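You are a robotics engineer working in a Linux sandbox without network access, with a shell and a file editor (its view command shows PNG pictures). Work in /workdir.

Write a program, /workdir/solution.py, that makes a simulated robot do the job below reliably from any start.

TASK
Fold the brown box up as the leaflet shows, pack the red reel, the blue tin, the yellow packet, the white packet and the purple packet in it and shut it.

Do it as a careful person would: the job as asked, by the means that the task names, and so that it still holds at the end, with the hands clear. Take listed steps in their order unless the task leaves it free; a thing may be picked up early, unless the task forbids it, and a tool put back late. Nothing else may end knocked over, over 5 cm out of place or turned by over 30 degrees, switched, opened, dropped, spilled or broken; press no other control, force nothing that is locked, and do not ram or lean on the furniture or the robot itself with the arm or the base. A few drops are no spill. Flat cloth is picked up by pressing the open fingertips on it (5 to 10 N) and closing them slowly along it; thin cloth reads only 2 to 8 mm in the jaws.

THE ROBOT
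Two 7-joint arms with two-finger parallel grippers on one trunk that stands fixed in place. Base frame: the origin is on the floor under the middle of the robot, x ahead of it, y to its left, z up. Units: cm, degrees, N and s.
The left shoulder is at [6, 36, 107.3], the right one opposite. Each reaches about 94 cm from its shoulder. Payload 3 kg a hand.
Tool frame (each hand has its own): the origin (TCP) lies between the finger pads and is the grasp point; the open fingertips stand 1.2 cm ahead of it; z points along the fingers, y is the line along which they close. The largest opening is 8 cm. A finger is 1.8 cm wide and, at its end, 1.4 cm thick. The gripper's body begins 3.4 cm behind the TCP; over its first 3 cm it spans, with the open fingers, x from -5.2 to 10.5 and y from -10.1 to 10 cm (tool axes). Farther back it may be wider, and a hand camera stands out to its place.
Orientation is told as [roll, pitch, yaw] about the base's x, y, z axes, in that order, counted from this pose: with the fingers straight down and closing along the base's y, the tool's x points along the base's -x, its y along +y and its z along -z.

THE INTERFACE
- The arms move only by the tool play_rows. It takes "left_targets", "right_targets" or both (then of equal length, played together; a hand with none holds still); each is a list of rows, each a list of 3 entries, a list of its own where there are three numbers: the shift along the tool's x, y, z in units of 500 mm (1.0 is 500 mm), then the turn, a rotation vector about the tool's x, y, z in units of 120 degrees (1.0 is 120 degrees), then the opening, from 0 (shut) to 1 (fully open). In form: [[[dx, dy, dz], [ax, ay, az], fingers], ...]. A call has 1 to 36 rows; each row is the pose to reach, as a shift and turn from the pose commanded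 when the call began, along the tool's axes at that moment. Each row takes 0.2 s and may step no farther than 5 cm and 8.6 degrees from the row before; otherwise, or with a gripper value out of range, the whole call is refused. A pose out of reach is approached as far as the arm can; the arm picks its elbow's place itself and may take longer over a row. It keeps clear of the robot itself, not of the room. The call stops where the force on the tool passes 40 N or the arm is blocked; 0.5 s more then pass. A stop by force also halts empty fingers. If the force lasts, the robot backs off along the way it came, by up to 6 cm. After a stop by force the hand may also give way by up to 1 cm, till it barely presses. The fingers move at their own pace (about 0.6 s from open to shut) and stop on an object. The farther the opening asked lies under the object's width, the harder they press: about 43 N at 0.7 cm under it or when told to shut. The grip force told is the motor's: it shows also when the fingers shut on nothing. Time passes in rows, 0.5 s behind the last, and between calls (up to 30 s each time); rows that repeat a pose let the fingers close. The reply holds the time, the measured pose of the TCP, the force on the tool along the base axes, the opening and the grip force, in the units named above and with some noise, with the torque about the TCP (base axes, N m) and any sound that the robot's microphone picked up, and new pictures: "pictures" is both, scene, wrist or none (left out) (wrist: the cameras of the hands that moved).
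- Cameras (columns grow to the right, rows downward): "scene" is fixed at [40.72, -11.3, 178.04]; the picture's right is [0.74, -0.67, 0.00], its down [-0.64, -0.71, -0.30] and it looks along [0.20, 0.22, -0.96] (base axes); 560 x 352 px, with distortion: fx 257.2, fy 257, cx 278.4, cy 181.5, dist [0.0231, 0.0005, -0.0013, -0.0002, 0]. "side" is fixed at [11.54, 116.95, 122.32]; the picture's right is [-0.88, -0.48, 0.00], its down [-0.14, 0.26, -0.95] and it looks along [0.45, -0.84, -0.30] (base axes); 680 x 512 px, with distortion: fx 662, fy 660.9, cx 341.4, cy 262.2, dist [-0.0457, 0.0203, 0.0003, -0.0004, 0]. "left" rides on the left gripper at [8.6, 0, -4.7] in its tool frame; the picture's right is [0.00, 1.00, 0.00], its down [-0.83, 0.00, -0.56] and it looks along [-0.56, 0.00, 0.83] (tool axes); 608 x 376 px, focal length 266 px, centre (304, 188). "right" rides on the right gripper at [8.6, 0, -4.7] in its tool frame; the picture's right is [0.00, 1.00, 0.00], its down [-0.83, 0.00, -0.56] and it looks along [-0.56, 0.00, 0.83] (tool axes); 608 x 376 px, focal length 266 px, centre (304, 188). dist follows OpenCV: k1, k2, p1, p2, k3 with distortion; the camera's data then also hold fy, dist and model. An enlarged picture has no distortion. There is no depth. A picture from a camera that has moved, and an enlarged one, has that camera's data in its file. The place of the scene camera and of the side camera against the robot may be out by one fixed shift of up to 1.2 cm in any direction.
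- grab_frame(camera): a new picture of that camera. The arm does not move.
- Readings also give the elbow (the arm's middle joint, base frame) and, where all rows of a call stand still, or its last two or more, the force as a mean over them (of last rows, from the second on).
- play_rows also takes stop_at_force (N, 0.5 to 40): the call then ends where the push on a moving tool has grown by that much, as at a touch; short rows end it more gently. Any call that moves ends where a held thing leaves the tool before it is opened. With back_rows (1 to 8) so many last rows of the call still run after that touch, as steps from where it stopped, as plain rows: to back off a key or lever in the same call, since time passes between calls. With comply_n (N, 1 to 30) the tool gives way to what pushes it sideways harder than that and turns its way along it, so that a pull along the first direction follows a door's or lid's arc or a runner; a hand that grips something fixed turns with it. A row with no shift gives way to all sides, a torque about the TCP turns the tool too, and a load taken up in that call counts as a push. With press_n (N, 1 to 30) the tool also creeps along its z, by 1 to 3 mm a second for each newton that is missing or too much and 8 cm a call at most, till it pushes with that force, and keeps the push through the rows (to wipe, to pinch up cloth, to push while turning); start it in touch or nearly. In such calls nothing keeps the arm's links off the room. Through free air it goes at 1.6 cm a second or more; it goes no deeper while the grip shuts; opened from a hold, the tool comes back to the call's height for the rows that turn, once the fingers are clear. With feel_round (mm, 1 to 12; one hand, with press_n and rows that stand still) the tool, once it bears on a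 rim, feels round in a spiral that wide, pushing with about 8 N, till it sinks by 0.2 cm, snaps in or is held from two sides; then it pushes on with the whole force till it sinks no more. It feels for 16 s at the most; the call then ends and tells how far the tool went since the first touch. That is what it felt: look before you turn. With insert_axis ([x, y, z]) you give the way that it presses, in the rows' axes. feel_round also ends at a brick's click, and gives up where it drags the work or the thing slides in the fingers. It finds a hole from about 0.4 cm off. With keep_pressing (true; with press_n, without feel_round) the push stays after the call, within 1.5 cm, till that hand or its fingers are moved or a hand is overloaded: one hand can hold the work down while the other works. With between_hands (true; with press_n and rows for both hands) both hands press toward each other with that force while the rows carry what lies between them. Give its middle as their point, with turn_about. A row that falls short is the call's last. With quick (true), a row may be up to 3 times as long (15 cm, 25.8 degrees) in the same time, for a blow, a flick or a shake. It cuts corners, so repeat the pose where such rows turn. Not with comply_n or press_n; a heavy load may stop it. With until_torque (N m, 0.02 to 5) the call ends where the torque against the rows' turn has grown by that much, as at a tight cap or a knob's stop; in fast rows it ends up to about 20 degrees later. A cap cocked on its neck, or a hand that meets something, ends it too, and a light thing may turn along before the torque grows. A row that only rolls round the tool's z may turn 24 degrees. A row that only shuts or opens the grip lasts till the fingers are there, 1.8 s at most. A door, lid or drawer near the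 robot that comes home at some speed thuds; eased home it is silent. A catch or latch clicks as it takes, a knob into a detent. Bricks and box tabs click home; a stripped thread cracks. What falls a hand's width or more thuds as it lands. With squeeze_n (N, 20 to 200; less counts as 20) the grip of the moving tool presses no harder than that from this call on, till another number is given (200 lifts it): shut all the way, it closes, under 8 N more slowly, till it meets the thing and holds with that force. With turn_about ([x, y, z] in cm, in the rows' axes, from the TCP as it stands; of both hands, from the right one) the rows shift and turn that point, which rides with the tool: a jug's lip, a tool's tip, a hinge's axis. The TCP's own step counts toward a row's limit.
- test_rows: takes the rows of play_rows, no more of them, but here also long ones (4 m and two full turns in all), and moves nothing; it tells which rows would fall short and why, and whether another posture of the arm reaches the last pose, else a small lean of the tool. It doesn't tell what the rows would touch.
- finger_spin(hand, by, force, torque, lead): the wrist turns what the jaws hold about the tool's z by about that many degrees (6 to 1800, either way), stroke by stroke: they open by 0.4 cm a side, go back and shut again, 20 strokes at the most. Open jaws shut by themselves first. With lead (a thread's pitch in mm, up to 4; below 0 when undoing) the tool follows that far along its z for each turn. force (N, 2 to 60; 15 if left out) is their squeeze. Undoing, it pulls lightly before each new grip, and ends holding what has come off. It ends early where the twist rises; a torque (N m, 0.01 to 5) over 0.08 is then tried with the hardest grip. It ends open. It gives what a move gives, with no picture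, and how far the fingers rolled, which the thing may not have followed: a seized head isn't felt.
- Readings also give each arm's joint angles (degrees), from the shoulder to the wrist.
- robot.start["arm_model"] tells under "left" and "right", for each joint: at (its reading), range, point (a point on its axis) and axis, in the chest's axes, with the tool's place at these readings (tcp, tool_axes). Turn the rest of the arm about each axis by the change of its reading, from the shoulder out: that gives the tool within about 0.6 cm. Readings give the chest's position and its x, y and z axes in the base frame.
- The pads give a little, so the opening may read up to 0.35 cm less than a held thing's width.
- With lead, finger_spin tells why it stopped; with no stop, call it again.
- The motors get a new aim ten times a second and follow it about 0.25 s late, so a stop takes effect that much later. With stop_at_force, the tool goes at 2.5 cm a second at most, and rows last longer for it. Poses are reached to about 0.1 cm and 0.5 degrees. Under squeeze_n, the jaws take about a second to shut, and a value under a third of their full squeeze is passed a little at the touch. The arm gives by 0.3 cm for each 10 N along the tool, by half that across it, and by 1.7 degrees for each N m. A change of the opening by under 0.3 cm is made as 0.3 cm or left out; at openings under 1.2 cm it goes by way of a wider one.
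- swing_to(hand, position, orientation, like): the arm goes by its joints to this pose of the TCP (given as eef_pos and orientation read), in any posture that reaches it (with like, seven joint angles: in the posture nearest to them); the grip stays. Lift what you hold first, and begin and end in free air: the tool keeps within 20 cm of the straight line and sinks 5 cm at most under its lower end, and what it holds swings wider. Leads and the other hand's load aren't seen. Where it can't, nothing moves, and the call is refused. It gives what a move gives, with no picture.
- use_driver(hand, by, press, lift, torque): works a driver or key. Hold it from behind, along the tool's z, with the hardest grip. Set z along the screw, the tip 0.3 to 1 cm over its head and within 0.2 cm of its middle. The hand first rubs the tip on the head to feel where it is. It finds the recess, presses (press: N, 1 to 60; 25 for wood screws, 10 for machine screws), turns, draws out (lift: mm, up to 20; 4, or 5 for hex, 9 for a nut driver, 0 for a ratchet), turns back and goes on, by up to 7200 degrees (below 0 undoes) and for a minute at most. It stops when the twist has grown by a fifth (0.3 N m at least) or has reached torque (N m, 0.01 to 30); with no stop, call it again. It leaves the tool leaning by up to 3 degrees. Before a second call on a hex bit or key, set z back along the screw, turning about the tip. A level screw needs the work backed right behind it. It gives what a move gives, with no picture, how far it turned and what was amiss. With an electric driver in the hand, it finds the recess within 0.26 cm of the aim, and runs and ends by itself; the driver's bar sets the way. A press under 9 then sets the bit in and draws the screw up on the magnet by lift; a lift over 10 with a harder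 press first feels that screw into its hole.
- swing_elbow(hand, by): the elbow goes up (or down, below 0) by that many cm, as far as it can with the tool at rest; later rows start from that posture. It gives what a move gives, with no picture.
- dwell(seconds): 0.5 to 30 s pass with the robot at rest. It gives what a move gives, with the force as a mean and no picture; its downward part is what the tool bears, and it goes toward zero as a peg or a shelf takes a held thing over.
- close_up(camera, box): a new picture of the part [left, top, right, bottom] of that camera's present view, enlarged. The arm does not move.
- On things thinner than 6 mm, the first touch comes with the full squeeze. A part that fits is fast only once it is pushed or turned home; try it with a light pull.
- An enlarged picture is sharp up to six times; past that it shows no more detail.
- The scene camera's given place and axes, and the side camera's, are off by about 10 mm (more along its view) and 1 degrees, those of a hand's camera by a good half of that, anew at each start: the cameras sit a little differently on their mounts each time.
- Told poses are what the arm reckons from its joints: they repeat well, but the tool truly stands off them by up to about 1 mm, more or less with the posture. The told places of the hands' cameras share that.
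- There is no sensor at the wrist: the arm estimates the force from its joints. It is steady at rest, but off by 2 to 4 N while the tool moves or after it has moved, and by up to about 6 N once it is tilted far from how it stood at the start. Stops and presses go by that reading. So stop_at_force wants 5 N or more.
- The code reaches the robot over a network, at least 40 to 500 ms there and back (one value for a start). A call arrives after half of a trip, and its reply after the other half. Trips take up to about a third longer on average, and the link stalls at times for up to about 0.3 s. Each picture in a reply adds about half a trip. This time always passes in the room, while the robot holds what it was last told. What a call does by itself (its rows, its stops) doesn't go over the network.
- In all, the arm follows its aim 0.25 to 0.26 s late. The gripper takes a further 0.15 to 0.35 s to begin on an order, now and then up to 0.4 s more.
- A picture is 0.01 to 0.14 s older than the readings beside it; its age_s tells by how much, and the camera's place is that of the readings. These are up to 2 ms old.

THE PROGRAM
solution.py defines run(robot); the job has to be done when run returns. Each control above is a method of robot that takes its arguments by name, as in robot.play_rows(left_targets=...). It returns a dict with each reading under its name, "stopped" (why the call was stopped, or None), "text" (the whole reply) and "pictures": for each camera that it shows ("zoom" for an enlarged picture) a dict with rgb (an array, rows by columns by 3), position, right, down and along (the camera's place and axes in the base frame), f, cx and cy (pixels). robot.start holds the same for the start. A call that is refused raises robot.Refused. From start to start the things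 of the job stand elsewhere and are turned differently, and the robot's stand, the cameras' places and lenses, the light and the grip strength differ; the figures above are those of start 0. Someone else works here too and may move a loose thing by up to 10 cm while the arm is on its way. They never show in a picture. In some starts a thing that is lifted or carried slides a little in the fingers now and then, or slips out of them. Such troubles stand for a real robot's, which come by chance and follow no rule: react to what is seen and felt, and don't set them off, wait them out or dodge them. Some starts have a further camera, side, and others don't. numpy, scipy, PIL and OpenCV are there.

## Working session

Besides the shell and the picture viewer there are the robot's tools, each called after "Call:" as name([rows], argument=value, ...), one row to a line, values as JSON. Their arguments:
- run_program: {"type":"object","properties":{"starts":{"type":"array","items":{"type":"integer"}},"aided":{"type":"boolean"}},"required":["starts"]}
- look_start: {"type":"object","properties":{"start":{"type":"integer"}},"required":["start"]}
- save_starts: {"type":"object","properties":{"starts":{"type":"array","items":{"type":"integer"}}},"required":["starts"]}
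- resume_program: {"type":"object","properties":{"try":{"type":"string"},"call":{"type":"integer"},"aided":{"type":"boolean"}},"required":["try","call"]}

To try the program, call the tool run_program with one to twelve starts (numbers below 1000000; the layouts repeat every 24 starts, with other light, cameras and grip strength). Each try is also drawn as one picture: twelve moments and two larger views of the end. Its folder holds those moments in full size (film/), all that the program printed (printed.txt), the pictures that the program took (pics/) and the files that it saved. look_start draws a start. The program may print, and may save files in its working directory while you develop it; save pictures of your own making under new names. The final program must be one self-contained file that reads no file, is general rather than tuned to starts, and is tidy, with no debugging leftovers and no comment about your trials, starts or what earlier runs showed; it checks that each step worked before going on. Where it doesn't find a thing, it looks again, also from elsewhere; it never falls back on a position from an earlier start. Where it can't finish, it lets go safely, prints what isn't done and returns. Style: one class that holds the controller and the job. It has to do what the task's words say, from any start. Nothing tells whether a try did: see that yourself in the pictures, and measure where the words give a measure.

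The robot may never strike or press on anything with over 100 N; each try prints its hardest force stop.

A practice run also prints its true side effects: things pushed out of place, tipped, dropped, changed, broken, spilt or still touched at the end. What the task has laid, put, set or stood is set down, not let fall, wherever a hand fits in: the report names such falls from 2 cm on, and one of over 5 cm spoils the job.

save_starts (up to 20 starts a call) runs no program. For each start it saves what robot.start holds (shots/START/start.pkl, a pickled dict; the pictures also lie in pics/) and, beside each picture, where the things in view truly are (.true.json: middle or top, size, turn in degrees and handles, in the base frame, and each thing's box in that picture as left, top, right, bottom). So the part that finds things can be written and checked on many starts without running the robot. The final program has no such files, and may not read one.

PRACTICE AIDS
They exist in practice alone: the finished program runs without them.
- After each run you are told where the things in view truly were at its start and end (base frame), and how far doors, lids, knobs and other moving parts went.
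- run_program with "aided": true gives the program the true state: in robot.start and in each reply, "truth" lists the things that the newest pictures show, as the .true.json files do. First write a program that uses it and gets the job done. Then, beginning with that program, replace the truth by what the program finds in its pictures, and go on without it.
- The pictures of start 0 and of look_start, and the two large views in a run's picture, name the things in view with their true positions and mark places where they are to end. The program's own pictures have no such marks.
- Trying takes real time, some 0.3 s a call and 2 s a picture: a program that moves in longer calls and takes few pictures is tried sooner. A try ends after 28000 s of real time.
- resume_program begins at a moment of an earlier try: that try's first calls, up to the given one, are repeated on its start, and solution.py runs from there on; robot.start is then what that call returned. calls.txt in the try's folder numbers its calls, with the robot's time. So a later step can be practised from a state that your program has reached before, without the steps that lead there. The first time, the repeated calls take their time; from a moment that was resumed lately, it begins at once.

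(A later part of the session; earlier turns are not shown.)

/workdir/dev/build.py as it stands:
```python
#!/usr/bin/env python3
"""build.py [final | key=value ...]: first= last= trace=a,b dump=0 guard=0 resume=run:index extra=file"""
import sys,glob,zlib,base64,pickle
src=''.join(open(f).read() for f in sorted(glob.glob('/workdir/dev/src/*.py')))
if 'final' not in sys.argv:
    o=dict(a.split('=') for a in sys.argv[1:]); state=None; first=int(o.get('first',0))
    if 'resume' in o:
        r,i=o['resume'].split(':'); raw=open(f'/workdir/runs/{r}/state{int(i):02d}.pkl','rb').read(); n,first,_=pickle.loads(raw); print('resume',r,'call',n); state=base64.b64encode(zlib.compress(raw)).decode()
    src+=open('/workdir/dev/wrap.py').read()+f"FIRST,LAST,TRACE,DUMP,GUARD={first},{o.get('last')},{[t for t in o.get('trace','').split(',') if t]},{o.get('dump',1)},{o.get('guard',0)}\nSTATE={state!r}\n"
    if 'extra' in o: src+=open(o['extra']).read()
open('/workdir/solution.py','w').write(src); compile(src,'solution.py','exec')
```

Call:
run_program(starts=[203,227], aided=true)

```text
start 203: the program ran to its end; ended at 1341 s after 540 calls; force stops 0; side effects: none; picture: runs/091_start203/film.png
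truly, at the start (base frame, cm): brown box middle [64.5, 11.7, 74.1], turned 176.0 degrees; red reel middle [70.8, 39.1, 74.9], turned 61.0 degrees; brown box inside top [64.5, 11.5, 74.3], turned 176.0 degrees; blue tin middle [50.8, 50.3, 74.9], turned -101.0 degrees; yellow packet middle [84.8, 42.5, 74.9], turned 101.0 degrees; white packet middle [73.2, -29.2, 74.8], turned -129.0 degrees; purple packet middle [55.2, -41.6, 74.9], turned 6.0 degrees; brown box right lid wing middle [51.4, -10.0, 74.1], turned to 0.0 degrees (shut 90.0, open 0.0); brown box lid middle [63.2, -10.4, 74.1], turned to 0.0 degrees (shut 90.0, open 0.0); brown box lid flap middle [62.5, -20.7, 74.1], turned to 0.0 degrees (shut 90.0, open 0.0); brown box right back ear middle [51.1, 1.3, 74.1], turned to 0.0 degrees (shut 90.0, open 0.0); brown box back wall middle [63.8, 0.4, 74.1], turned to -0.0 degrees (shut 90.0, open 0.0); brown box inner wall middle [65.6, 28.9, 74.1], turned to -0.0 degrees (shut 90.0, open 0.0); brown box wall top middle [65.4, 26.0, 74.1], turned to -0.0 degrees (shut 90.0, open 0.0); brown box front wall middle [65.2, 23.0, 74.1], turned to -0.0 degrees (shut 90.0, open 0.0); brown box right front ear middle [52.5, 23.7, 74.1], turned to -0.0 degrees (shut 90.0, open 0.0)
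truly, at the end (base frame, cm): brown box middle [57.5, 2.5, 74.1], turned 179.0 degrees; red reel middle [61.7, -2.2, 75.2], turned -21.0 degrees; brown box inside top [57.5, 2.4, 74.3], turned 179.0 degrees; blue tin middle [53.1, -2.2, 75.2], turned -145.0 degrees; yellow packet middle [52.0, 5.6, 75.2], turned 89.0 degrees; white packet middle [56.4, 4.4, 75.1], turned 89.0 degrees; purple packet middle [63.0, 5.4, 75.2], turned 89.0 degrees; brown box wall top middle [57.7, 10.9, 79.5], turned to 87.8 degrees (shut 90.0, open 0.0); brown box lid flap middle [57.7, 10.1, 77.3], turned to 87.6 degrees (shut 90.0, open 0.0); brown box front wall middle [57.7, 11.2, 76.8], turned to 89.5 degrees (shut 90.0, open 0.0); brown box inner wall middle [57.7, 10.5, 76.9], turned to 91.4 degrees (shut 90.0, open 0.0); brown box left front ear middle [64.9, 10.7, 76.8], turned to 89.6 degrees (shut 90.0, open 0.0); brown box right front ear middle [50.5, 11.0, 76.8], turned to 89.6 degrees (shut 90.0, open 0.0); brown box lid middle [57.5, 1.8, 79.5], turned to 92.1 degrees (shut 90.0, open 0.0); brown box left lid wing middle [67.0, 2.0, 77.4], turned to 97.6 degrees (shut 90.0, open 0.0); brown box left side middle [67.7, 2.3, 76.8], turned to 90.2 degrees (shut 90.0, open 0.0)
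truly, parts that move: brown box right lid wing turns from 90 (shut) to 0 (open) degrees: 0 at the start, 0 to 160.6 on the way, 94.4 at the end; brown box lid turns from 90 (shut) to 0 (open) degrees: 0 at the start, -2.1 to 92.1 on the way, 92.1 at the end; brown box lid flap turns from 90 (shut) to 0 (open) degrees: 0 at the start, 0 to 136.6 on the way, 87.6 at the end; brown box right back ear turns from 90 (shut) to 0 (open) degrees: 0 at the start, -25.7 to 161.4 on the way, 90.2 at the end; brown box back wall turns from 90 (shut) to 0 (open) degrees: -0 at the start, -0 to 90.6 on the way, 87.7 at the end; brown box inner wall turns from 90 (shut) to 0 (open) degrees: -0 at the start, -0 to 109.5 on the way, 91.4 at the end; brown box wall top turns from 90 (shut) to 0 (open) degrees: -0 at the start, -0 to 98.2 on the way, 87.8 at the end; brown box front wall turns from 90 (shut) to 0 (open) degrees: -0 at the start, -0.6 to 90.9 on the way, 89.5 at the end
The box is folded, packed and shut.

start 227: the program ran to its end; ended at 1546 s after 569 calls; force stops 0; side effects: none; picture: runs/091_start227/film.png
truly, at the start (base frame, cm): brown box middle [64.5, 11.7, 74.1], turned 176.0 degrees; red reel middle [70.8, 39.1, 74.9], turned 61.0 degrees; brown box inside top [64.5, 11.5, 74.3], turned 176.0 degrees; blue tin middle [50.8, 50.3, 74.9], turned -101.0 degrees; yellow packet middle [84.8, 42.5, 74.9], turned 101.0 degrees; white packet middle [73.2, -29.2, 74.8], turned -129.0 degrees; purple packet middle [55.2, -41.6, 74.9], turned 6.0 degrees; brown box right lid wing middle [51.4, -10.0, 74.1], turned to 0.0 degrees (shut 90.0, open 0.0); brown box right back ear middle [51.1, 1.3, 74.1], turned to 0.0 degrees (shut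 90.0, open 0.0); brown box right front ear middle [52.5, 23.7, 74.1], turned to -0.0 degrees (shut 90.0, open 0.0); brown box inner wall middle [65.6, 28.9, 74.1], turned to -0.0 degrees (shut 90.0, open 0.0); brown box wall top middle [65.4, 26.0, 74.1], turned to -0.0 degrees (shut 90.0, open 0.0); brown box lid middle [63.2, -10.4, 74.1], turned to 0.0 degrees (shut 90.0, open 0.0); brown box front wall middle [65.2, 23.0, 74.1], turned to -0.0 degrees (shut 90.0, open 0.0); brown box back wall middle [63.8, 0.4, 74.1], turned to -0.0 degrees (shut 90.0, open 0.0); brown box right side middle [51.7, 12.5, 74.1], turned to 0.0 degrees (shut 90.0, open 0.0)
truly, at the end (base frame, cm): brown box middle [57.7, 2.3, 74.1], turned -180.0 degrees; red reel middle [62.0, -2.0, 75.2], turned 5.0 degrees; brown box inside top [57.7, 2.1, 74.3], turned -180.0 degrees; blue tin middle [53.3, -1.4, 75.2], turned -175.0 degrees; yellow packet middle [52.2, 5.3, 75.2], turned 90.0 degrees; white packet middle [56.7, 4.3, 75.1], turned -91.0 degrees; purple packet middle [63.1, 5.1, 75.2], turned 90.0 degrees; brown box wall top middle [57.7, 10.6, 79.5], turned to 87.9 degrees (shut 90.0, open 0.0); brown box lid flap middle [57.7, 9.8, 77.3], turned to 87.7 degrees (shut 90.0, open 0.0); brown box front wall middle [57.7, 11.0, 76.8], turned to 89.5 degrees (shut 90.0, open 0.0); brown box inner wall middle [57.7, 10.3, 76.9], turned to 91.3 degrees (shut 90.0, open 0.0); brown box left front ear middle [64.9, 10.7, 76.8], turned to 89.6 degrees (shut 90.0, open 0.0); brown box right front ear middle [50.5, 10.6, 76.7], turned to 89.6 degrees (shut 90.0, open 0.0); brown box lid middle [57.7, 1.6, 79.5], turned to 92.0 degrees (shut 90.0, open 0.0); brown box left lid wing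 middle [67.3, 2.0, 77.4], turned to 93.6 degrees (shut 90.0, open 0.0); brown box left side middle [67.9, 2.3, 76.8], turned to 90.1 degrees (shut 90.0, open 0.0)
truly, parts that move: brown box right lid wing turns from 90 (shut) to 0 (open) degrees: 0 at the start, 0 to 162.7 on the way, 95.8 at the end; brown box right back ear turns from 90 (shut) to 0 (open) degrees: 0 at the start, -25.8 to 162.1 on the way, 91.3 at the end; brown box right front ear turns from 90 (shut) to 0 (open) degrees: -0 at the start, -25.8 to 143.7 on the way, 89.6 at the end; brown box inner wall turns from 90 (shut) to 0 (open) degrees: -0 at the start, -0 to 109.5 on the way, 91.3 at the end; brown box wall top turns from 90 (shut) to 0 (open) degrees: -0 at the start, -0 to 98.1 on the way, 87.9 at the end; brown box lid turns from 90 (shut) to 0 (open) degrees: 0 at the start, -2.1 to 92 on the way, 92 at the end; brown box front wall turns from 90 (shut) to 0 (open) degrees: -0 at the start, -0.6 to 90.5 on the way, 89.5 at the end; brown box back wall turns from 90 (shut) to 0 (open) degrees: -0 at the start, -0 to 90.6 on the way, 87.9 at the end
The box is folded, packed and shut.
```

```bash
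cd /workdir && for s in 203 227; do echo "--- $s"; sed -n '/== 20/,$p' runs/091_start$s/log.txt | cut -c1-220; done; python3 dev/build.py final; awk 'length>100' solution.py | wc -l; python3 -m pyflakes solution.py 2>&1 | head; grep -n "print(\|open(\|truth\|pickle" solution.py
```

```text
--- 203
== 20 shut the box (call 457, t 1126)
  #469 t1164 look [ 50.14   1.97 179.8 ] n(200, 0) other0 [50.1, 1.9, 74.1] 180.0 0 BaWa=0
  #470 t1164 pressed ! [50.1, 1.9, 74.1] 180.0 0 
  #492 t1228 look [ 50.18   1.91 179.9 ] n(221, 0) other0 [50.1, 1.9, 74.1] -180.0 0 BaWa=8
   measure lid 96 -0.8
  #492 WITHDRAW the lid doesn't stay folded ['attempt', 'f', 'fold']
  #492 t1228  [50.1, 1.9, 74.1] -180.0 0 
== 20 shut the box (call 497, t 1238)
  #502 t1245 look [ 50.19   1.91 179.85] n(185, 0) other0 [50.1, 1.9, 74.1] -180.0 0 
   measure lid 0 -0.8
  #522 t1304 look [ 50.29   2.7  178.91] n(362, 0) other0 [50.2, 2.7, 74.1] 179.0 0 BaWa=88 Li=91 LiFl=88 rBaEa=92
   measure lid 92 91.2
   measure flap 72 88.5
== 21 push the box onto the table (call 522, t 1304)
  #531 t1322 look [ 57.59   2.55 178.74] n(388, 0) other0 [57.5, 2.5, 74.1] 179.0 0 Li=90 rBaEa=90 rSi=90
  #540 t1340 look [ 57.6    2.57 178.68] n(343, 0) other0 [57.5, 2.5, 74.1] 179.0 0 Li=92 LiFl=88
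   measure lid 92 92.1
   measure flap 76 87.6
END call 540 t 1340
--- 227
== 20 shut the box (call 485, t 1309)
  #497 t1350 look [ 50.36   1.93 179.91] n(200, 0) other0 [50.2, 1.9, 74.1] 180.0 0 BaWa=1
  #498 t1350 pressed ! [50.2, 1.9, 74.1] 180.0 0 
  #520 t1420 look [ 50.38   1.92 179.65] n(222, 0) other0 [50.3, 1.9, 74.1] 180.0 0 BaWa=9
   measure lid 96 -0.7
  #520 WITHDRAW the lid doesn't stay folded ['attempt', 'f', 'fold']
  #520 t1420  [50.3, 1.9, 74.1] 180.0 0 
== 20 shut the box (call 525, t 1433)
  #530 t1440 look [ 50.41   1.9  179.68] n(211, 0) other0 [50.3, 1.9, 74.1] 180.0 0 
   measure lid 0 -0.7
  #550 t1503 look [ 50.48   2.32 180.09] n(390, 0) other0 [50.4, 2.3, 74.1] -180.0 0 BaWa=88 InWa=91 lLiWi=94 Li=91 LiFl=88
   measure lid 92 91.3
   measure flap 104 88.4
== 21 push the box onto the table (call 550, t 1503)
  #559 t1524 look [ 57.81   2.29 180.1 ] n(362, 0) other0 [57.7, 2.3, 74.1] -180.0 0 rBaEa=91 rSi=91
  #568 t1545 look [ 57.83   2.32 180.08] n(347, 0) other0 [57.7, 2.3, 74.1] -180.0 0 
   measure lid 92 92.0
   measure flap 76 87.7
END call 568 t 1545
0
python3.13: No module named pyflakes
1557:                print(f"Stopped, as {trouble}. Not done: {undone}.")
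1559:        print("The box is folded, packed and shut.")
```

Call:
run_program(starts=[300,301,302,303,304,305,306,307,308,309,310,311])

```text
start 300: the program ran to its end; ended at 1178 s after 455 calls; force stops 0; side effects: none; picture: runs/092_start300/film.png
truly, at the start (base frame, cm): brown box middle [64.2, 13.2, 74.1], turned -165.0 degrees; red reel middle [84.5, 26.2, 74.9], turned 49.0 degrees; brown box inside top [64.3, 13.0, 74.3], turned -165.0 degrees; blue tin middle [78.5, 42.3, 74.9], turned 65.0 degrees; yellow packet middle [63.8, 41.1, 74.9], turned 60.0 degrees; white packet middle [75.9, -33.2, 74.8], turned 137.0 degrees; purple packet middle [67.2, -46.8, 74.9], turned -180.0 degrees; brown box right front ear middle [49.0, 20.8, 74.1], turned to -0.0 degrees (shut 90.0, open 0.0); brown box inner wall middle [59.8, 29.9, 74.1], turned to -0.0 degrees (shut 90.0, open 0.0); brown box wall top middle [60.5, 27.0, 74.1], turned to -0.0 degrees (shut 90.0, open 0.0); brown box right lid wing middle [58.6, -11.5, 74.1], turned to 0.0 degrees (shut 90.0, open 0.0); brown box right back ear middle [54.7, -1.0, 74.1], turned to 0.0 degrees (shut 90.0, open 0.0); brown box front wall middle [61.3, 24.2, 74.1], turned to -0.0 degrees (shut 90.0, open 0.0); brown box right side middle [51.8, 9.9, 74.1], turned to 0.0 degrees (shut 90.0, open 0.0); brown box lid middle [69.9, -8.2, 74.1], turned to 0.0 degrees (shut 90.0, open 0.0); brown box back wall middle [67.1, 2.3, 74.1], turned to -0.0 degrees (shut 90.0, open 0.0)
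truly, at the end (base frame, cm): brown box middle [57.6, 2.5, 74.1], turned 180.0 degrees; red reel middle [61.6, -2.0, 75.2], turned 9.0 degrees; brown box inside top [57.6, 2.4, 74.3], turned 180.0 degrees; blue tin middle [53.1, -2.0, 75.2], turned 21.0 degrees; yellow packet middle [51.9, 5.5, 75.2], turned 89.0 degrees; white packet middle [56.3, 4.4, 75.1], turned -91.0 degrees; purple packet middle [62.9, 5.4, 75.2], turned -90.0 degrees; brown box wall top middle [57.6, 10.9, 79.5], turned to 88.1 degrees (shut 90.0, open 0.0); brown box lid flap middle [57.6, 10.1, 77.4], turned to 88.0 degrees (shut 90.0, open 0.0); brown box front wall middle [57.6, 11.2, 76.8], turned to 89.5 degrees (shut 90.0, open 0.0); brown box inner wall middle [57.6, 10.5, 76.9], turned to 91.2 degrees (shut 90.0, open 0.0); brown box left front ear middle [64.8, 10.9, 76.8], turned to 89.6 degrees (shut 90.0, open 0.0); brown box right front ear middle [50.4, 10.9, 76.8], turned to 89.6 degrees (shut 90.0, open 0.0); brown box lid middle [57.6, 1.8, 79.5], turned to 91.7 degrees (shut 90.0, open 0.0); brown box left lid wing middle [67.0, 2.2, 77.5], turned to 96.4 degrees (shut 90.0, open 0.0); brown box left side middle [67.7, 2.5, 76.8], turned to 90.3 degrees (shut 90.0, open 0.0)
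truly, parts that move: brown box right front ear turns from 90 (shut) to 0 (open) degrees: -0 at the start, -24.8 to 143.7 on the way, 89.6 at the end; brown box inner wall turns from 90 (shut) to 0 (open) degrees: -0 at the start, -0 to 109.7 on the way, 91.2 at the end; brown box wall top turns from 90 (shut) to 0 (open) degrees: -0 at the start, -0 to 97.7 on the way, 88.1 at the end; brown box right lid wing turns from 90 (shut) to 0 (open) degrees: 0 at the start, 0 to 161.2 on the way, 95 at the end; brown box right back ear turns from 90 (shut) to 0 (open) degrees: 0 at the start, -24.8 to 160.7 on the way, 90.5 at the end; brown box front wall turns from 90 (shut) to 0 (open) degrees: -0 at the start, -0 to 90.5 on the way, 89.5 at the end; brown box right side turns from 90 (shut) to 0 (open) degrees: 0 at the start, 0 to 145.2 on the way, 90 at the end; brown box lid turns from 90 (shut) to 0 (open) degrees: 0 at the start, -1.6 to 91.7 on the way, 91.7 at the end
The box is folded, packed and shut.

start 301: the program ran to its end; ended at 1226 s after 486 calls; force stops 0; side effects: none; picture: runs/092_start301/film.png
truly, at the start (base frame, cm): brown box middle [67.5, -7.8, 74.1], turned 161.0 degrees; red reel middle [56.0, 31.1, 74.9], turned -145.0 degrees; brown box inside top [67.4, -7.9, 74.3], turned 161.0 degrees; blue tin middle [65.7, 26.3, 74.9], turned -126.0 degrees; yellow packet middle [82.6, 18.7, 74.9], turned -12.0 degrees; white packet middle [70.5, -48.4, 74.8], turned -119.0 degrees; purple packet middle [93.1, -41.9, 74.9], turned 47.0 degrees; brown box right lid wing middle [49.1, -25.3, 74.1], turned to 0.0 degrees (shut 90.0, open 0.0); brown box right back ear middle [51.7, -14.3, 74.1], turned to 0.0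 degrees (shut 90.0, open 0.0); brown box lid middle [60.4, -28.7, 74.1], turned to 0.0 degrees (shut 90.0, open 0.0); brown box back wall middle [63.8, -18.5, 74.1], turned to -0.0 degrees (shut 90.0, open 0.0); brown box lid flap middle [57.0, -38.5, 74.1], turned to 0.0 degrees (shut 90.0, open 0.0); brown box right side middle [55.3, -3.6, 74.1], turned to 0.0 degrees (shut 90.0, open 0.0); brown box left lid wing middle [71.4, -32.8, 74.1], turned to 0.0 degrees (shut 90.0, open 0.0); brown box left back ear middle [76.0, -22.5, 74.1], turned to 0.0 degrees (shut 90.0, open 0.0); brown box right front ear middle [59.0, 7.0, 74.1], turned to -0.0 degrees (shut 90.0, open 0.0)
truly, at the end (base frame, cm): brown box middle [57.6, 2.8, 74.1], turned -180.0 degrees; red reel middle [62.0, -1.9, 75.2], turned 174.0 degrees; brown box inside top [57.6, 2.6, 74.3], turned -180.0 degrees; blue tin middle [53.2, -2.1, 75.2], turned -170.0 degrees; yellow packet middle [51.9, 5.5, 75.2], turned -90.0 degrees; white packet middle [56.3, 4.6, 75.1], turned 90.0 degrees; purple packet middle [63.0, 5.8, 75.2], turned 90.0 degrees; brown box wall top middle [57.6, 11.1, 79.5], turned to 88.3 degrees (shut 90.0, open 0.0); brown box lid flap middle [57.6, 10.3, 77.4], turned to 87.8 degrees (shut 90.0, open 0.0); brown box front wall middle [57.6, 11.5, 76.8], turned to 89.5 degrees (shut 90.0, open 0.0); brown box inner wall middle [57.6, 10.8, 76.9], turned to 90.9 degrees (shut 90.0, open 0.0); brown box left front ear middle [64.8, 11.1, 76.8], turned to 89.6 degrees (shut 90.0, open 0.0); brown box right front ear middle [50.5, 11.1, 76.8], turned to 89.6 degrees (shut 90.0, open 0.0); brown box lid middle [57.6, 2.1, 79.5], turned to 91.8 degrees (shut 90.0, open 0.0);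 brown box left lid wing middle [67.2, 2.4, 77.5], turned to 94.6 degrees (shut 90.0, open 0.0); brown box left side middle [67.8, 2.8, 76.8], turned to 90.3 degrees (shut 90.0, open 0.0)
truly, parts that move: brown box right lid wing turns from 90 (shut) to 0 (open) degrees: 0 at the start, 0 to 161.8 on the way, 95.1 at the end; brown box right back ear turns from 90 (shut) to 0 (open) degrees: 0 at the start, -24.5 to 160.3 on the way, 89.5 at the end; brown box lid turns from 90 (shut) to 0 (open) degrees: 0 at the start, -1.5 to 91.8 on the way, 91.8 at the end; brown box back wall turns from 90 (shut) to 0 (open) degrees: -0 at the start, -0 to 90.6 on the way, 87.7 at the end; brown box lid flap turns from 90 (shut) to 0 (open) degrees: 0 at the start, 0 to 133.8 on the way, 87.8 at the end; brown box right side turns from 90 (shut) to 0 (open) degrees: 0 at the start, 0 to 145.1 on the way, 90.7 at the end; brown box left lid wing turns from 90 (shut) to 0 (open) degrees: 0 at the start, 0 to 160.6 on the way, 94.6 at the end; brown box left back ear turns from 90 (shut) to 0 (open) degrees: 0 at the start, -26 to 160.5 on the way, 91.2 at the end
The box is folded, packed and shut.

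start 302: the program ran to its end; ended at 1287 s after 486 calls; force stops 0; side effects: none; picture: runs/092_start302/film.png
truly, at the start (base frame, cm): brown box middle [69.7, -9.3, 74.1], turned 173.0 degrees; red reel middle [65.3, 31.1, 74.9], turned 42.0 degrees; brown box inside top [69.7, -9.5, 74.3], turned 173.0 degrees; blue tin middle [82.3, 15.8, 74.9], turned -44.0 degrees; yellow packet middle [60.5, 15.8, 74.9], turned -123.0 degrees; white packet middle [86.6, -49.7, 74.8], turned 76.0 degrees; purple packet middle [66.8, -52.9, 74.9], turned -62.0 degrees; brown box right front ear middle [58.4, 3.4, 74.1], turned to -0.0 degrees (shut 90.0, open 0.0); brown box inner wall middle [71.8, 7.8, 74.1], turned to -0.0 degrees (shut 90.0, open 0.0); brown box wall top middle [71.4, 4.9, 74.1], turned to -0.0 degrees (shut 90.0, open 0.0); brown box front wall middle [71.1, 1.9, 74.1], turned to -0.0 degrees (shut 90.0, open 0.0); brown box right side middle [57.0, -7.8, 74.1], turned to 0.0 degrees (shut 90.0, open 0.0); brown box right back ear middle [55.6, -18.9, 74.1], turned to 0.0 degrees (shut 90.0, open 0.0); brown box left front ear middle [83.8, 0.3, 74.1], turned to -0.0 degrees (shut 90.0, open 0.0)
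truly, at the end (base frame, cm): brown box middle [62.5, 2.4, 74.1], turned 179.0 degrees; red reel middle [66.6, -2.2, 75.2], turned 0.0 degrees; brown box inside top [62.5, 2.2, 74.3], turned 179.0 degrees; blue tin middle [58.0, -2.2, 75.2], turned -72.0 degrees; yellow packet middle [57.1, 5.4, 75.2], turned -92.0 degrees; white packet middle [61.5, 4.3, 75.1], turned -92.0 degrees; purple packet middle [68.0, 5.2, 75.2], turned -91.0 degrees; brown box wall top middle [62.7, 10.7, 79.5], turned to 88.4 degrees (shut 90.0, open 0.0); brown box lid flap middle [62.7, 9.9, 77.4], turned to 88.0 degrees (shut 90.0, open 0.0); brown box front wall middle [62.7, 11.1, 76.8], turned to 89.5 degrees (shut 90.0, open 0.0); brown box inner wall middle [62.7, 10.4, 76.9], turned to 90.8 degrees (shut 90.0, open 0.0); brown box left front ear middle [69.9, 10.6, 76.8], turned to 89.6 degrees (shut 90.0, open 0.0); brown box right front ear middle [55.5, 10.9, 76.8], turned to 89.6 degrees (shut 90.0, open 0.0); brown box lid middle [62.5, 1.7, 79.5], turned to 91.7 degrees (shut 90.0, open 0.0); brown box left lid wing middle [72.0, 1.8, 77.5], turned to 95.7 degrees (shut 90.0, open 0.0); brown box left side middle [72.7, 2.2, 76.8], turned to 90.5 degrees (shut 90.0, open 0.0)
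truly, parts that move: brown box right front ear turns from 90 (shut) to 0 (open) degrees: -0 at the start, -23 to 143.4 on the way, 89.6 at the end; brown box inner wall turns from 90 (shut) to 0 (open) degrees: -0 at the start, -0 to 109.6 on the way, 90.8 at the end; brown box wall top turns from 90 (shut) to 0 (open) degrees: -0 at the start, -0 to 97.9 on the way, 88.4 at the end; brown box front wall turns from 90 (shut) to 0 (open) degrees: -0 at the start, -0.4 to 90.6 on the way, 89.5 at the end; brown box right side turns from 90 (shut) to 0 (open) degrees: 0 at the start, 0 to 144.5 on the way, 90.4 at the end; brown box right back ear turns from 90 (shut) to 0 (open) degrees: 0 at the start, -23 to 161.7 on the way, 90.4 at the end; brown box left front ear turns from 90 (shut) to 0 (open) degrees: -0 at the start, -25.9 to 145.5 on the way, 89.6 at the end; brown box lid flap turns from 90 (shut) to 0 (open) degrees: 0 at the start, 0 to 134.7 on the way, 88 at the end
The box is folded, packed and shut.

start 303: the program ran to its end; ended at 1602 s after 600 calls; force stops 0; side effects: none; picture: runs/092_start303/film.png
truly, at the start (base frame, cm): brown box middle [65.9, -1.0, 74.1], turned 148.0 degrees; red reel middle [68.4, 27.3, 74.9], turned -121.0 degrees; brown box inside top [65.8, -1.1, 74.3], turned 148.0 degrees; blue tin middle [79.3, 25.2, 74.9], turned -71.0 degrees; yellow packet middle [78.8, 35.7, 74.9], turned 6.0 degrees; white packet middle [62.6, -49.9, 74.8], turned -152.0 degrees; purple packet middle [60.8, -41.3, 74.9], turned 161.0 degrees; brown box right front ear middle [61.1, 15.4, 74.1], turned to -0.0 degrees (shut 90.0, open 0.0); brown box right side middle [55.1, 5.8, 74.1], turned to 0.0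 degrees (shut 90.0, open 0.0); brown box lid middle [54.1, -19.7, 74.1], turned to 0.0 degrees (shut 90.0, open 0.0); brown box left lid wing middle [63.9, -26.3, 74.1], turned to 0.0 degrees (shut 90.0, open 0.0); brown box back wall middle [59.9, -10.6, 74.1], turned to -0.0 degrees (shut 90.0, open 0.0); brown box lid flap middle [48.6, -28.5, 74.1], turned to 0.0 degrees (shut 90.0, open 0.0); brown box left back ear middle [70.7, -17.3, 74.1], turned to 0.0 degrees (shut 90.0, open 0.0); brown box right lid wing middle [44.0, -13.7, 74.1], turned to 0.0 degrees (shut 90.0, open 0.0); brown box right back ear middle [49.1, -3.7, 74.1], turned to 0.0 degrees (shut 90.0, open 0.0)
truly, at the end (base frame, cm): brown box middle [57.7, 2.8, 74.1], turned -180.0 degrees; red reel middle [62.1, -1.7, 75.2], turned -161.0 degrees; brown box inside top [57.7, 2.6, 74.3], turned -180.0 degrees; blue tin middle [53.3, -2.2, 75.2], turned -115.0 degrees; yellow packet middle [52.0, 5.5, 75.2], turned -89.0 degrees; white packet middle [56.5, 4.5, 75.1], turned -89.0 degrees; purple packet middle [63.1, 5.6, 75.2], turned -90.0 degrees; brown box wall top middle [57.7, 11.1, 79.5], turned to 88.2 degrees (shut 90.0, open 0.0); brown box lid flap middle [57.7, 10.3, 77.4], turned to 88.0 degrees (shut 90.0, open 0.0); brown box front wall middle [57.7, 11.4, 76.8], turned to 89.5 degrees (shut 90.0, open 0.0); brown box inner wall middle [57.7, 10.7, 76.9], turned to 91.1 degrees (shut 90.0, open 0.0); brown box left front ear middle [64.9, 11.1, 76.8], turned to 89.6 degrees (shut 90.0, open 0.0); brown box right front ear middle [50.5, 11.1, 76.8], turned to 89.6 degrees (shut 90.0, open 0.0); brown box lid middle [57.7, 2.0, 79.5], turned to 91.7 degrees (shut 90.0, open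 0.0); brown box left lid wing middle [67.2, 2.5, 77.5], turned to 96.5 degrees (shut 90.0, open 0.0); brown box left side middle [67.9, 2.8, 76.8], turned to 89.9 degrees (shut 90.0, open 0.0)
truly, parts that move: brown box right front ear turns from 90 (shut) to 0 (open) degrees: -0 at the start, -23.5 to 142.9 on the way, 89.6 at the end; brown box right side turns from 90 (shut) to 0 (open) degrees: 0 at the start, 0 to 144.7 on the way, 90.3 at the end; brown box lid turns from 90 (shut) to 0 (open) degrees: 0 at the start, -1.6 to 91.7 on the way, 91.7 at the end; brown box left lid wing turns from 90 (shut) to 0 (open) degrees: 0 at the start, 0 to 163.2 on the way, 96.5 at the end; brown box back wall turns from 90 (shut) to 0 (open) degrees: -0 at the start, -0 to 90.6 on the way, 87.8 at the end; brown box lid flap turns from 90 (shut) to 0 (open) degrees: 0 at the start, 0 to 135.1 on the way, 88 at the end; brown box left back ear turns from 90 (shut) to 0 (open) degrees: 0 at the start, -22.3 to 165.1 on the way, 92.1 at the end; brown box right lid wing turns from 90 (shut) to 0 (open) degrees: 0 at the start, 0 to 159.1 on the way, 93.9 at the end
The box is folded, packed and shut.

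start 304: the program ran to its end; ended at 1368 s after 489 calls; force stops 1, the hardest at 40 N; side effects: none; picture: runs/092_start304/film.png
truly, at the start (base frame, cm): brown box middle [61.7, -1.4, 74.1], turned -164.0 degrees; red reel middle [83.6, 20.0, 74.9], turned 142.0 degrees; brown box inside top [61.7, -1.6, 74.3], turned -164.0 degrees; blue tin middle [71.3, 31.4, 74.9], turned 9.0 degrees; yellow packet middle [60.1, 27.9, 74.9], turned -92.0 degrees; white packet middle [65.0, -42.5, 74.8], turned 35.0 degrees; purple packet middle [50.3, -33.6, 74.9], turned -146.0 degrees; brown box inner wall middle [57.0, 15.2, 74.1], turned to -0.0 degrees (shut 90.0, open 0.0); brown box right lid wing middle [56.4, -26.2, 74.1], turned to 0.0 degrees (shut 90.0, open 0.0); brown box wall top middle [57.8, 12.4, 74.1], turned to -0.0 degrees (shut 90.0, open 0.0); brown box right back ear middle [52.4, -15.7, 74.1], turned to 0.0 degrees (shut 90.0, open 0.0); brown box front wall middle [58.6, 9.5, 74.1], turned to -0.0 degrees (shut 90.0, open 0.0); brown box lid middle [67.6, -22.7, 74.1], turned to 0.0 degrees (shut 90.0, open 0.0); brown box left front ear middle [71.0, 12.9, 74.1], turned to -0.0 degrees (shut 90.0, open 0.0); brown box right front ear middle [46.3, 6.0, 74.1], turned to -0.0 degrees (shut 90.0, open 0.0); brown box lid flap middle [70.4, -32.7, 74.1], turned to 0.0 degrees (shut 90.0, open 0.0)
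truly, at the end (base frame, cm): brown box middle [57.7, 2.6, 74.1], turned -180.0 degrees; red reel middle [62.0, -1.9, 75.2], turned 103.0 degrees; brown box inside top [57.7, 2.4, 74.3], turned -180.0 degrees; blue tin middle [53.2, -2.2, 75.2], turned -33.0 degrees; yellow packet middle [52.0, 5.3, 75.2], turned -91.0 degrees; white packet middle [56.4, 4.4, 75.1], turned 89.0 degrees; purple packet middle [63.0, 5.5, 75.2], turned -89.0 degrees; brown box wall top middle [57.6, 10.9, 79.5], turned to 88.1 degrees (shut 90.0, open 0.0); brown box lid flap middle [57.6, 10.1, 77.3], turned to 87.7 degrees (shut 90.0, open 0.0); brown box front wall middle [57.6, 11.3, 76.8], turned to 89.5 degrees (shut 90.0, open 0.0); brown box inner wall middle [57.6, 10.6, 76.9], turned to 91.1 degrees (shut 90.0, open 0.0); brown box left front ear middle [64.8, 11.0, 76.8], turned to 89.6 degrees (shut 90.0, open 0.0); brown box right front ear middle [50.4, 10.9, 76.8], turned to 89.6 degrees (shut 90.0, open 0.0); brown box lid middle [57.7, 1.9, 79.5], turned to 92.0 degrees (shut 90.0, open 0.0); brown box left lid wing middle [67.2, 2.3, 77.4], turned to 96.0 degrees (shut 90.0, open 0.0); brown box left side middle [67.8, 2.6, 76.8], turned to 90.3 degrees (shut 90.0, open 0.0)
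truly, parts that move: brown box inner wall turns from 90 (shut) to 0 (open) degrees: -0 at the start, -0.1 to 109.5 on the way, 91.1 at the end; brown box right lid wing turns from 90 (shut) to 0 (open) degrees: 0 at the start, 0 to 163.3 on the way, 96.5 at the end; brown box wall top turns from 90 (shut) to 0 (open) degrees: -0 at the start, -0.2 to 98 on the way, 88.1 at the end; brown box right back ear turns from 90 (shut) to 0 (open) degrees: 0 at the start, -25.8 to 162.7 on the way, 91 at the end; brown box front wall turns from 90 (shut) to 0 (open) degrees: -0 at the start, -0 to 90.7 on the way, 89.5 at the end; brown box lid turns from 90 (shut) to 0 (open) degrees: 0 at the start, -1.9 to 92 on the way, 92 at the end; brown box left front ear turns from 90 (shut) to 0 (open) degrees: -0 at the start, -26.3 to 146.6 on the way, 89.6 at the end; brown box right front ear turns from 90 (shut) to 0 (open) degrees: -0 at the start, -25.8 to 146.6 on the way, 89.6 at the end
The box is folded, packed and shut.

start 305: the program ran to its end; ended at 1253 s after 497 calls; force stops 0; side effects: none; picture: runs/092_start305/film.png
truly, at the start (base frame, cm): brown box middle [61.7, -2.9, 74.1], turned -163.0 degrees; red reel middle [67.1, 24.8, 74.9], turned -155.0 degrees; brown box inside top [61.7, -3.1, 74.3], turned -163.0 degrees; blue tin middle [72.0, 38.7, 74.9], turned 89.0 degrees; yellow packet middle [77.6, 23.9, 74.9], turned -87.0 degrees; white packet middle [52.0, -45.5, 74.8], turned -110.0 degrees; purple packet middle [61.3, -59.7, 74.9], turned 172.0 degrees; brown box inner wall middle [56.7, 13.6, 74.1], turned to -0.0 degrees (shut 90.0, open 0.0); brown box wall top middle [57.5, 10.8, 74.1], turned to -0.0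 degrees (shut 90.0, open 0.0); brown box front wall middle [58.4, 8.0, 74.1], turned to -0.0 degrees (shut 90.0, open 0.0); brown box left front ear middle [70.7, 11.6, 74.1], turned to -0.0 degrees (shut 90.0, open 0.0); brown box right back ear middle [52.7, -17.4, 74.1], turned to 0.0 degrees (shut 90.0, open 0.0); brown box right lid wing middle [56.9, -27.8, 74.1], turned to 0.0 degrees (shut 90.0, open 0.0); brown box right front ear middle [46.2, 4.2, 74.1], turned to -0.0 degrees (shut 90.0, open 0.0); brown box right side middle [49.4, -6.6, 74.1], turned to 0.0 degrees (shut 90.0, open 0.0); brown box left side middle [73.9, 0.8, 74.1], turned to 0.0 degrees (shut 90.0, open 0.0)
truly, at the end (base frame, cm): brown box middle [57.4, 2.8, 74.1], turned -180.0 degrees; red reel middle [61.6, -1.8, 75.2], turned 165.0 degrees; brown box inside top [57.4, 2.6, 74.3], turned -180.0 degrees; blue tin middle [53.1, -1.9, 75.2], turned 47.0 degrees; yellow packet middle [51.7, 5.5, 75.2], turned -88.0 degrees; white packet middle [56.2, 4.6, 75.1], turned 91.0 degrees; purple packet middle [62.7, 5.8, 75.2], turned -89.0 degrees; brown box wall top middle [57.4, 11.2, 79.5], turned to 87.4 degrees (shut 90.0, open 0.0); brown box lid flap middle [57.4, 10.3, 77.4], turned to 87.8 degrees (shut 90.0, open 0.0); brown box front wall middle [57.4, 11.5, 76.8], turned to 89.5 degrees (shut 90.0, open 0.0); brown box inner wall middle [57.4, 10.8, 76.9], turned to 91.8 degrees (shut 90.0, open 0.0); brown box left front ear middle [64.6, 11.2, 76.8], turned to 89.6 degrees (shut 90.0, open 0.0); brown box right front ear middle [50.2, 11.1, 76.8], turned to 89.6 degrees (shut 90.0, open 0.0); brown box lid middle [57.4, 2.1, 79.5], turned to 91.9 degrees (shut 90.0,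 open 0.0); brown box left lid wing middle [66.9, 2.5, 77.5], turned to 96.1 degrees (shut 90.0, open 0.0); brown box left side middle [67.6, 2.9, 76.8], turned to 90.0 degrees (shut 90.0, open 0.0)
truly, parts that move: brown box inner wall turns from 90 (shut) to 0 (open) degrees: -0 at the start, -0 to 109.9 on the way, 91.8 at the end; brown box wall top turns from 90 (shut) to 0 (open) degrees: -0 at the start, -0 to 98 on the way, 87.4 at the end; brown box front wall turns from 90 (shut) to 0 (open) degrees: -0 at the start, -0.4 to 90.6 on the way, 89.5 at the end; brown box left front ear turns from 90 (shut) to 0 (open) degrees: -0 at the start, -26.2 to 144.2 on the way, 89.6 at the end; brown box right back ear turns from 90 (shut) to 0 (open) degrees: 0 at the start, -23.9 to 161.8 on the way, 89.5 at the end; brown box right lid wing turns from 90 (shut) to 0 (open) degrees: 0 at the start, 0 to 162.4 on the way, 95.5 at the end; brown box right front ear turns from 90 (shut) to 0 (open) degrees: -0 at the start, -24 to 143.5 on the way, 89.6 at the end; brown box right side turns from 90 (shut) to 0 (open) degrees: 0 at the start, 0 to 144.9 on the way, 90.5 at the end
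The box is folded, packed and shut.

start 306: the program ran to its end; ended at 1247 s after 506 calls; force stops 0; side effects: none; picture: runs/092_start306/film.png
truly, at the start (base frame, cm): brown box middle [62.7, -2.3, 74.1], turned 174.0 degrees; red reel middle [55.1, 31.9, 74.9], turned 101.0 degrees; brown box inside top [62.7, -2.5, 74.3], turned 174.0 degrees; blue tin middle [82.2, 17.6, 74.9], turned 138.0 degrees; yellow packet middle [85.5, 4.8, 74.9], turned -98.0 degrees; white packet middle [63.7, -46.1, 74.8], turned -78.0 degrees; purple packet middle [74.8, -43.0, 74.9], turned 38.0 degrees; brown box right front ear middle [51.1, 10.2, 74.1], turned to -0.0 degrees (shut 90.0, open 0.0); brown box inner wall middle [64.4, 14.9, 74.1], turned to -0.0 degrees (shut 90.0, open 0.0); brown box wall top middle [64.1, 12.0, 74.1], turned to -0.0 degrees (shut 90.0, open 0.0); brown box lid middle [60.4, -24.3, 74.1], turned to 0.0 degrees (shut 90.0, open 0.0); brown box front wall middle [63.8, 9.0, 74.1], turned to -0.0 degrees (shut 90.0, open 0.0); brown box lid flap middle [59.4, -34.6, 74.1], turned to 0.0 degrees (shut 90.0, open 0.0); brown box left lid wing middle [72.1, -25.8, 74.1], turned to 0.0 degrees (shut 90.0, open 0.0); brown box right lid wing middle [48.7, -23.4, 74.1], turned to 0.0 degrees (shut 90.0, open 0.0); brown box back wall middle [61.5, -13.6, 74.1], turned to -0.0 degrees (shut 90.0, open 0.0)
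truly, at the end (base frame, cm): brown box middle [57.7, 2.9, 74.1], turned 179.0 degrees; red reel middle [61.8, -1.5, 75.2], turned 59.0 degrees; brown box inside top [57.7, 2.7, 74.3], turned 179.0 degrees; blue tin middle [53.1, -1.7, 75.2], turned 93.0 degrees; yellow packet middle [52.2, 5.8, 75.2], turned -91.0 degrees; white packet middle [56.6, 4.7, 75.1], turned 89.0 degrees; purple packet middle [63.1, 5.6, 75.2], turned 89.0 degrees; brown box wall top middle [57.9, 11.2, 79.5], turned to 87.8 degrees (shut 90.0, open 0.0); brown box lid flap middle [57.9, 10.4, 77.3], turned to 87.6 degrees (shut 90.0, open 0.0); brown box front wall middle [57.9, 11.5, 76.8], turned to 89.5 degrees (shut 90.0, open 0.0); brown box inner wall middle [57.9, 10.8, 76.9], turned to 91.4 degrees (shut 90.0, open 0.0); brown box left front ear middle [65.1, 11.0, 76.8], turned to 89.6 degrees (shut 90.0, open 0.0); brown box right front ear middle [50.7, 11.4, 76.8], turned to 89.6 degrees (shut 90.0, open 0.0); brown box lid middle [57.7, 2.2, 79.5], turned to 92.1 degrees (shut 90.0, open 0.0); brown box left lid wing middle [67.2, 2.3, 77.4], turned to 95.6 degrees (shut 90.0, open 0.0); brown box left side middle [67.8, 2.6, 76.8], turned to 90.3 degrees (shut 90.0, open 0.0)
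truly, parts that move: brown box right front ear turns from 90 (shut) to 0 (open) degrees: -0 at the start, -24.1 to 144.7 on the way, 89.6 at the end; brown box inner wall turns from 90 (shut) to 0 (open) degrees: -0 at the start, -0 to 109.3 on the way, 91.4 at the end; brown box wall top turns from 90 (shut) to 0 (open) degrees: -0 at the start, -0 to 98.2 on the way, 87.8 at the end; brown box lid turns from 90 (shut) to 0 (open) degrees: 0 at the start, -1.6 to 92.1 on the way, 92.1 at the end; brown box front wall turns from 90 (shut) to 0 (open) degrees: -0 at the start, -0 to 90.8 on the way, 89.5 at the end; brown box lid flap turns from 90 (shut) to 0 (open) degrees: 0 at the start, 0 to 135.1 on the way, 87.6 at the end; brown box left lid wing turns from 90 (shut) to 0 (open) degrees: 0 at the start, 0 to 162.6 on the way, 95.6 at the end; brown box right lid wing turns from 90 (shut) to 0 (open) degrees: 0 at the start, 0 to 162.3 on the way, 95.1 at the end
The box is folded, packed and shut.

start 307: the program ran to its end; ended at 1199 s after 480 calls; force stops 1, the hardest at 40 N; side effects: none; picture: runs/092_start307/film.png
truly, at the start (base frame, cm): brown box middle [68.7, 11.1, 74.1], turned -173.0 degrees; red reel middle [78.9, 48.0, 74.9], turned -12.0 degrees; brown box inside top [68.7, 11.0, 74.3], turned -173.0 degrees; blue tin middle [56.1, 37.2, 74.9], turned 103.0 degrees; yellow packet middle [76.1, 37.1, 74.9], turned -162.0 degrees; white packet middle [64.5, -31.8, 74.8], turned 27.0 degrees; purple packet middle [76.2, -37.1, 74.9], turned 115.0 degrees; brown box right back ear middle [57.3, -1.5, 74.1], turned to 0.0 degrees (shut 90.0, open 0.0); brown box right lid wing middle [59.6, -12.5, 74.1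], turned to 0.0 degrees (shut 90.0, open 0.0); brown box inner wall middle [66.7, 28.3, 74.1], turned to -0.0 degrees (shut 90.0, open 0.0); brown box right side middle [56.0, 9.7, 74.1], turned to 0.0 degrees (shut 90.0, open 0.0); brown box wall top middle [67.1, 25.3, 74.1], turned to -0.0 degrees (shut 90.0, open 0.0); brown box right front ear middle [54.7, 20.8, 74.1], turned to -0.0 degrees (shut 90.0, open 0.0); brown box front wall middle [67.4, 22.4, 74.1], turned to -0.0 degrees (shut 90.0, open 0.0); brown box back wall middle [70.0, -0.1, 74.1], turned to -0.0 degrees (shut 90.0, open 0.0); brown box lid middle [71.2, -10.9, 74.1], turned to 0.0 degrees (shut 90.0, open 0.0)
truly, at the end (base frame, cm): brown box middle [57.5, 2.3, 74.1], turned 179.0 degrees; red reel middle [61.7, -2.2, 75.2], turned -23.0 degrees; brown box inside top [57.5, 2.2, 74.3], turned 179.0 degrees; blue tin middle [53.0, -2.3, 75.2], turned 60.0 degrees; yellow packet middle [51.9, 5.2, 75.2], turned 89.0 degrees; white packet middle [56.3, 4.1, 75.1], turned 89.0 degrees; purple packet middle [62.8, 5.3, 75.2], turned 90.0 degrees; brown box wall top middle [57.6, 10.7, 79.5], turned to 88.0 degrees (shut 90.0, open 0.0); brown box front wall middle [57.6, 11.0, 76.8], turned to 89.5 degrees (shut 90.0, open 0.0); brown box lid flap middle [57.6, 9.9, 77.3], turned to 87.6 degrees (shut 90.0, open 0.0); brown box inner wall middle [57.6, 10.3, 76.9], turned to 91.2 degrees (shut 90.0, open 0.0); brown box left front ear middle [64.8, 10.6, 76.8], turned to 89.6 degrees (shut 90.0, open 0.0); brown box right front ear middle [50.4, 10.8, 76.8], turned to 89.6 degrees (shut 90.0, open 0.0); brown box lid middle [57.5, 1.6, 79.5], turned to 92.2 degrees (shut 90.0, open 0.0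); brown box left lid wing middle [67.0, 1.8, 77.4], turned to 95.1 degrees (shut 90.0, open 0.0); brown box left side middle [67.6, 2.2, 76.8], turned to 90.2 degrees (shut 90.0, open 0.0)
truly, parts that move: brown box right back ear turns from 90 (shut) to 0 (open) degrees: 0 at the start, -24.8 to 161.2 on the way, 90.6 at the end; brown box right lid wing turns from 90 (shut) to 0 (open) degrees: 0 at the start, 0 to 161.2 on the way, 94.8 at the end; brown box inner wall turns from 90 (shut) to 0 (open) degrees: -0 at the start, -0 to 109.2 on the way, 91.2 at the end; brown box right side turns from 90 (shut) to 0 (open) degrees: 0 at the start, 0 to 145.2 on the way, 90.2 at the end; brown box wall top turns from 90 (shut) to 0 (open) degrees: -0 at the start, -0 to 98.4 on the way, 88 at the end; brown box right front ear turns from 90 (shut) to 0 (open) degrees: -0 at the start, -24.9 to 145.1 on the way, 89.6 at the end; brown box front wall turns from 90 (shut) to 0 (open) degrees: -0 at the start, -0 to 90.7 on the way, 89.5 at the end; brown box back wall turns from 90 (shut) to 0 (open) degrees: -0 at the start, -0 to 90.6 on the way, 87.9 at the end
The box is folded, packed and shut.

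start 308: the program ran to its end; ended at 1436 s after 499 calls; force stops 0; side effects: none; picture: runs/092_start308/film.png
truly, at the start (base frame, cm): brown box middle [66.7, 13.3, 74.1], turned 167.0 degrees; red reel middle [63.2, 48.9, 74.9], turned 116.0 degrees; brown box inside top [66.7, 13.2, 74.3], turned 167.0 degrees; blue tin middle [89.3, 33.4, 74.9], turned -5.0 degrees; yellow packet middle [73.2, 39.0, 74.9], turned 140.0 degrees; white packet middle [59.9, -29.2, 74.8], turned -32.0 degrees; purple packet middle [74.8, -35.4, 74.9], turned -86.0 degrees; brown box right lid wing middle [50.1, -5.8, 74.1], turned to 0.0 degrees (shut 90.0, open 0.0); brown box right back ear middle [51.7, 5.3, 74.1], turned to 0.0 degrees (shut 90.0, open 0.0); brown box lid middle [61.6, -8.2, 74.1], turned to 0.0 degrees (shut 90.0, open 0.0); brown box lid flap middle [59.2, -18.3, 74.1], turned to 0.0 degrees (shut 90.0, open 0.0); brown box right front ear middle [56.9, 27.2, 74.1], turned to -0.0 degrees (shut 90.0, open 0.0); brown box back wall middle [64.1, 2.3, 74.1], turned to -0.0 degrees (shut 90.0, open 0.0); brown box right side middle [54.3, 16.3, 74.1], turned to 0.0 degrees (shut 90.0, open 0.0); brown box inner wall middle [70.7, 30.1, 74.1], turned to -0.0 degrees (shut 90.0, open 0.0); brown box wall top middle [70.0, 27.2, 74.1], turned to -0.0 degrees (shut 90.0, open 0.0)
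truly, at the end (base frame, cm): brown box middle [57.4, 2.8, 74.1], turned -178.0 degrees; red reel middle [61.9, -1.9, 75.2], turned 77.0 degrees; brown box inside top [57.5, 2.6, 74.3], turned -178.0 degrees; blue tin middle [53.1, -2.2, 75.2], turned -87.0 degrees; yellow packet middle [51.8, 5.3, 75.2], turned 92.0 degrees; white packet middle [56.3, 4.5, 75.1], turned 92.0 degrees; purple packet middle [62.7, 5.9, 75.2], turned -88.0 degrees; brown box wall top middle [57.2, 11.1, 79.5], turned to 87.9 degrees (shut 90.0, open 0.0); brown box lid flap middle [57.2, 10.3, 77.4], turned to 87.8 degrees (shut 90.0, open 0.0); brown box front wall middle [57.2, 11.4, 76.8], turned to 89.5 degrees (shut 90.0, open 0.0); brown box inner wall middle [57.2, 10.7, 76.9], turned to 91.3 degrees (shut 90.0, open 0.0); brown box left front ear middle [64.4, 11.3, 76.8], turned to 89.6 degrees (shut 90.0, open 0.0); brown box right front ear middle [50.0, 10.9, 76.8], turned to 89.6 degrees (shut 90.0, open 0.0); brown box lid middle [57.5, 2.1, 79.5], turned to 91.8 degrees (shut 90.0, open 0.0); brown box left lid wing middle [67.0, 2.7, 77.5], turned to 94.5 degrees (shut 90.0, open 0.0); brown box left side middle [67.6, 3.0, 76.8], turned to 89.9 degrees (shut 90.0, open 0.0)
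truly, parts that move: brown box right lid wing turns from 90 (shut) to 0 (open) degrees: 0 at the start, 0 to 162.1 on the way, 95.8 at the end; brown box right back ear turns from 90 (shut) to 0 (open) degrees: 0 at the start, -24.3 to 164 on the way, 89.6 at the end; brown box lid turns from 90 (shut) to 0 (open) degrees: 0 at the start, -1.8 to 91.8 on the way, 91.8 at the end; brown box lid flap turns from 90 (shut) to 0 (open) degrees: 0 at the start, 0 to 136.6 on the way, 87.8 at the end; brown box right front ear turns from 90 (shut) to 0 (open) degrees: -0 at the start, -24.4 to 144.4 on the way, 89.6 at the end; brown box back wall turns from 90 (shut) to 0 (open) degrees: -0 at the start, -0 to 90.7 on the way, 87.4 at the end; brown box right side turns from 90 (shut) to 0 (open) degrees: 0 at the start, 0 to 145 on the way, 90.7 at the end; brown box inner wall turns from 90 (shut) to 0 (open) degrees: -0 at the start, -0.1 to 109.2 on the way, 91.3 at the end
The box is folded, packed and shut.

start 309: the program ran to its end; ended at 1292 s after 500 calls; force stops 0; side effects: none; picture: runs/092_start309/film.png
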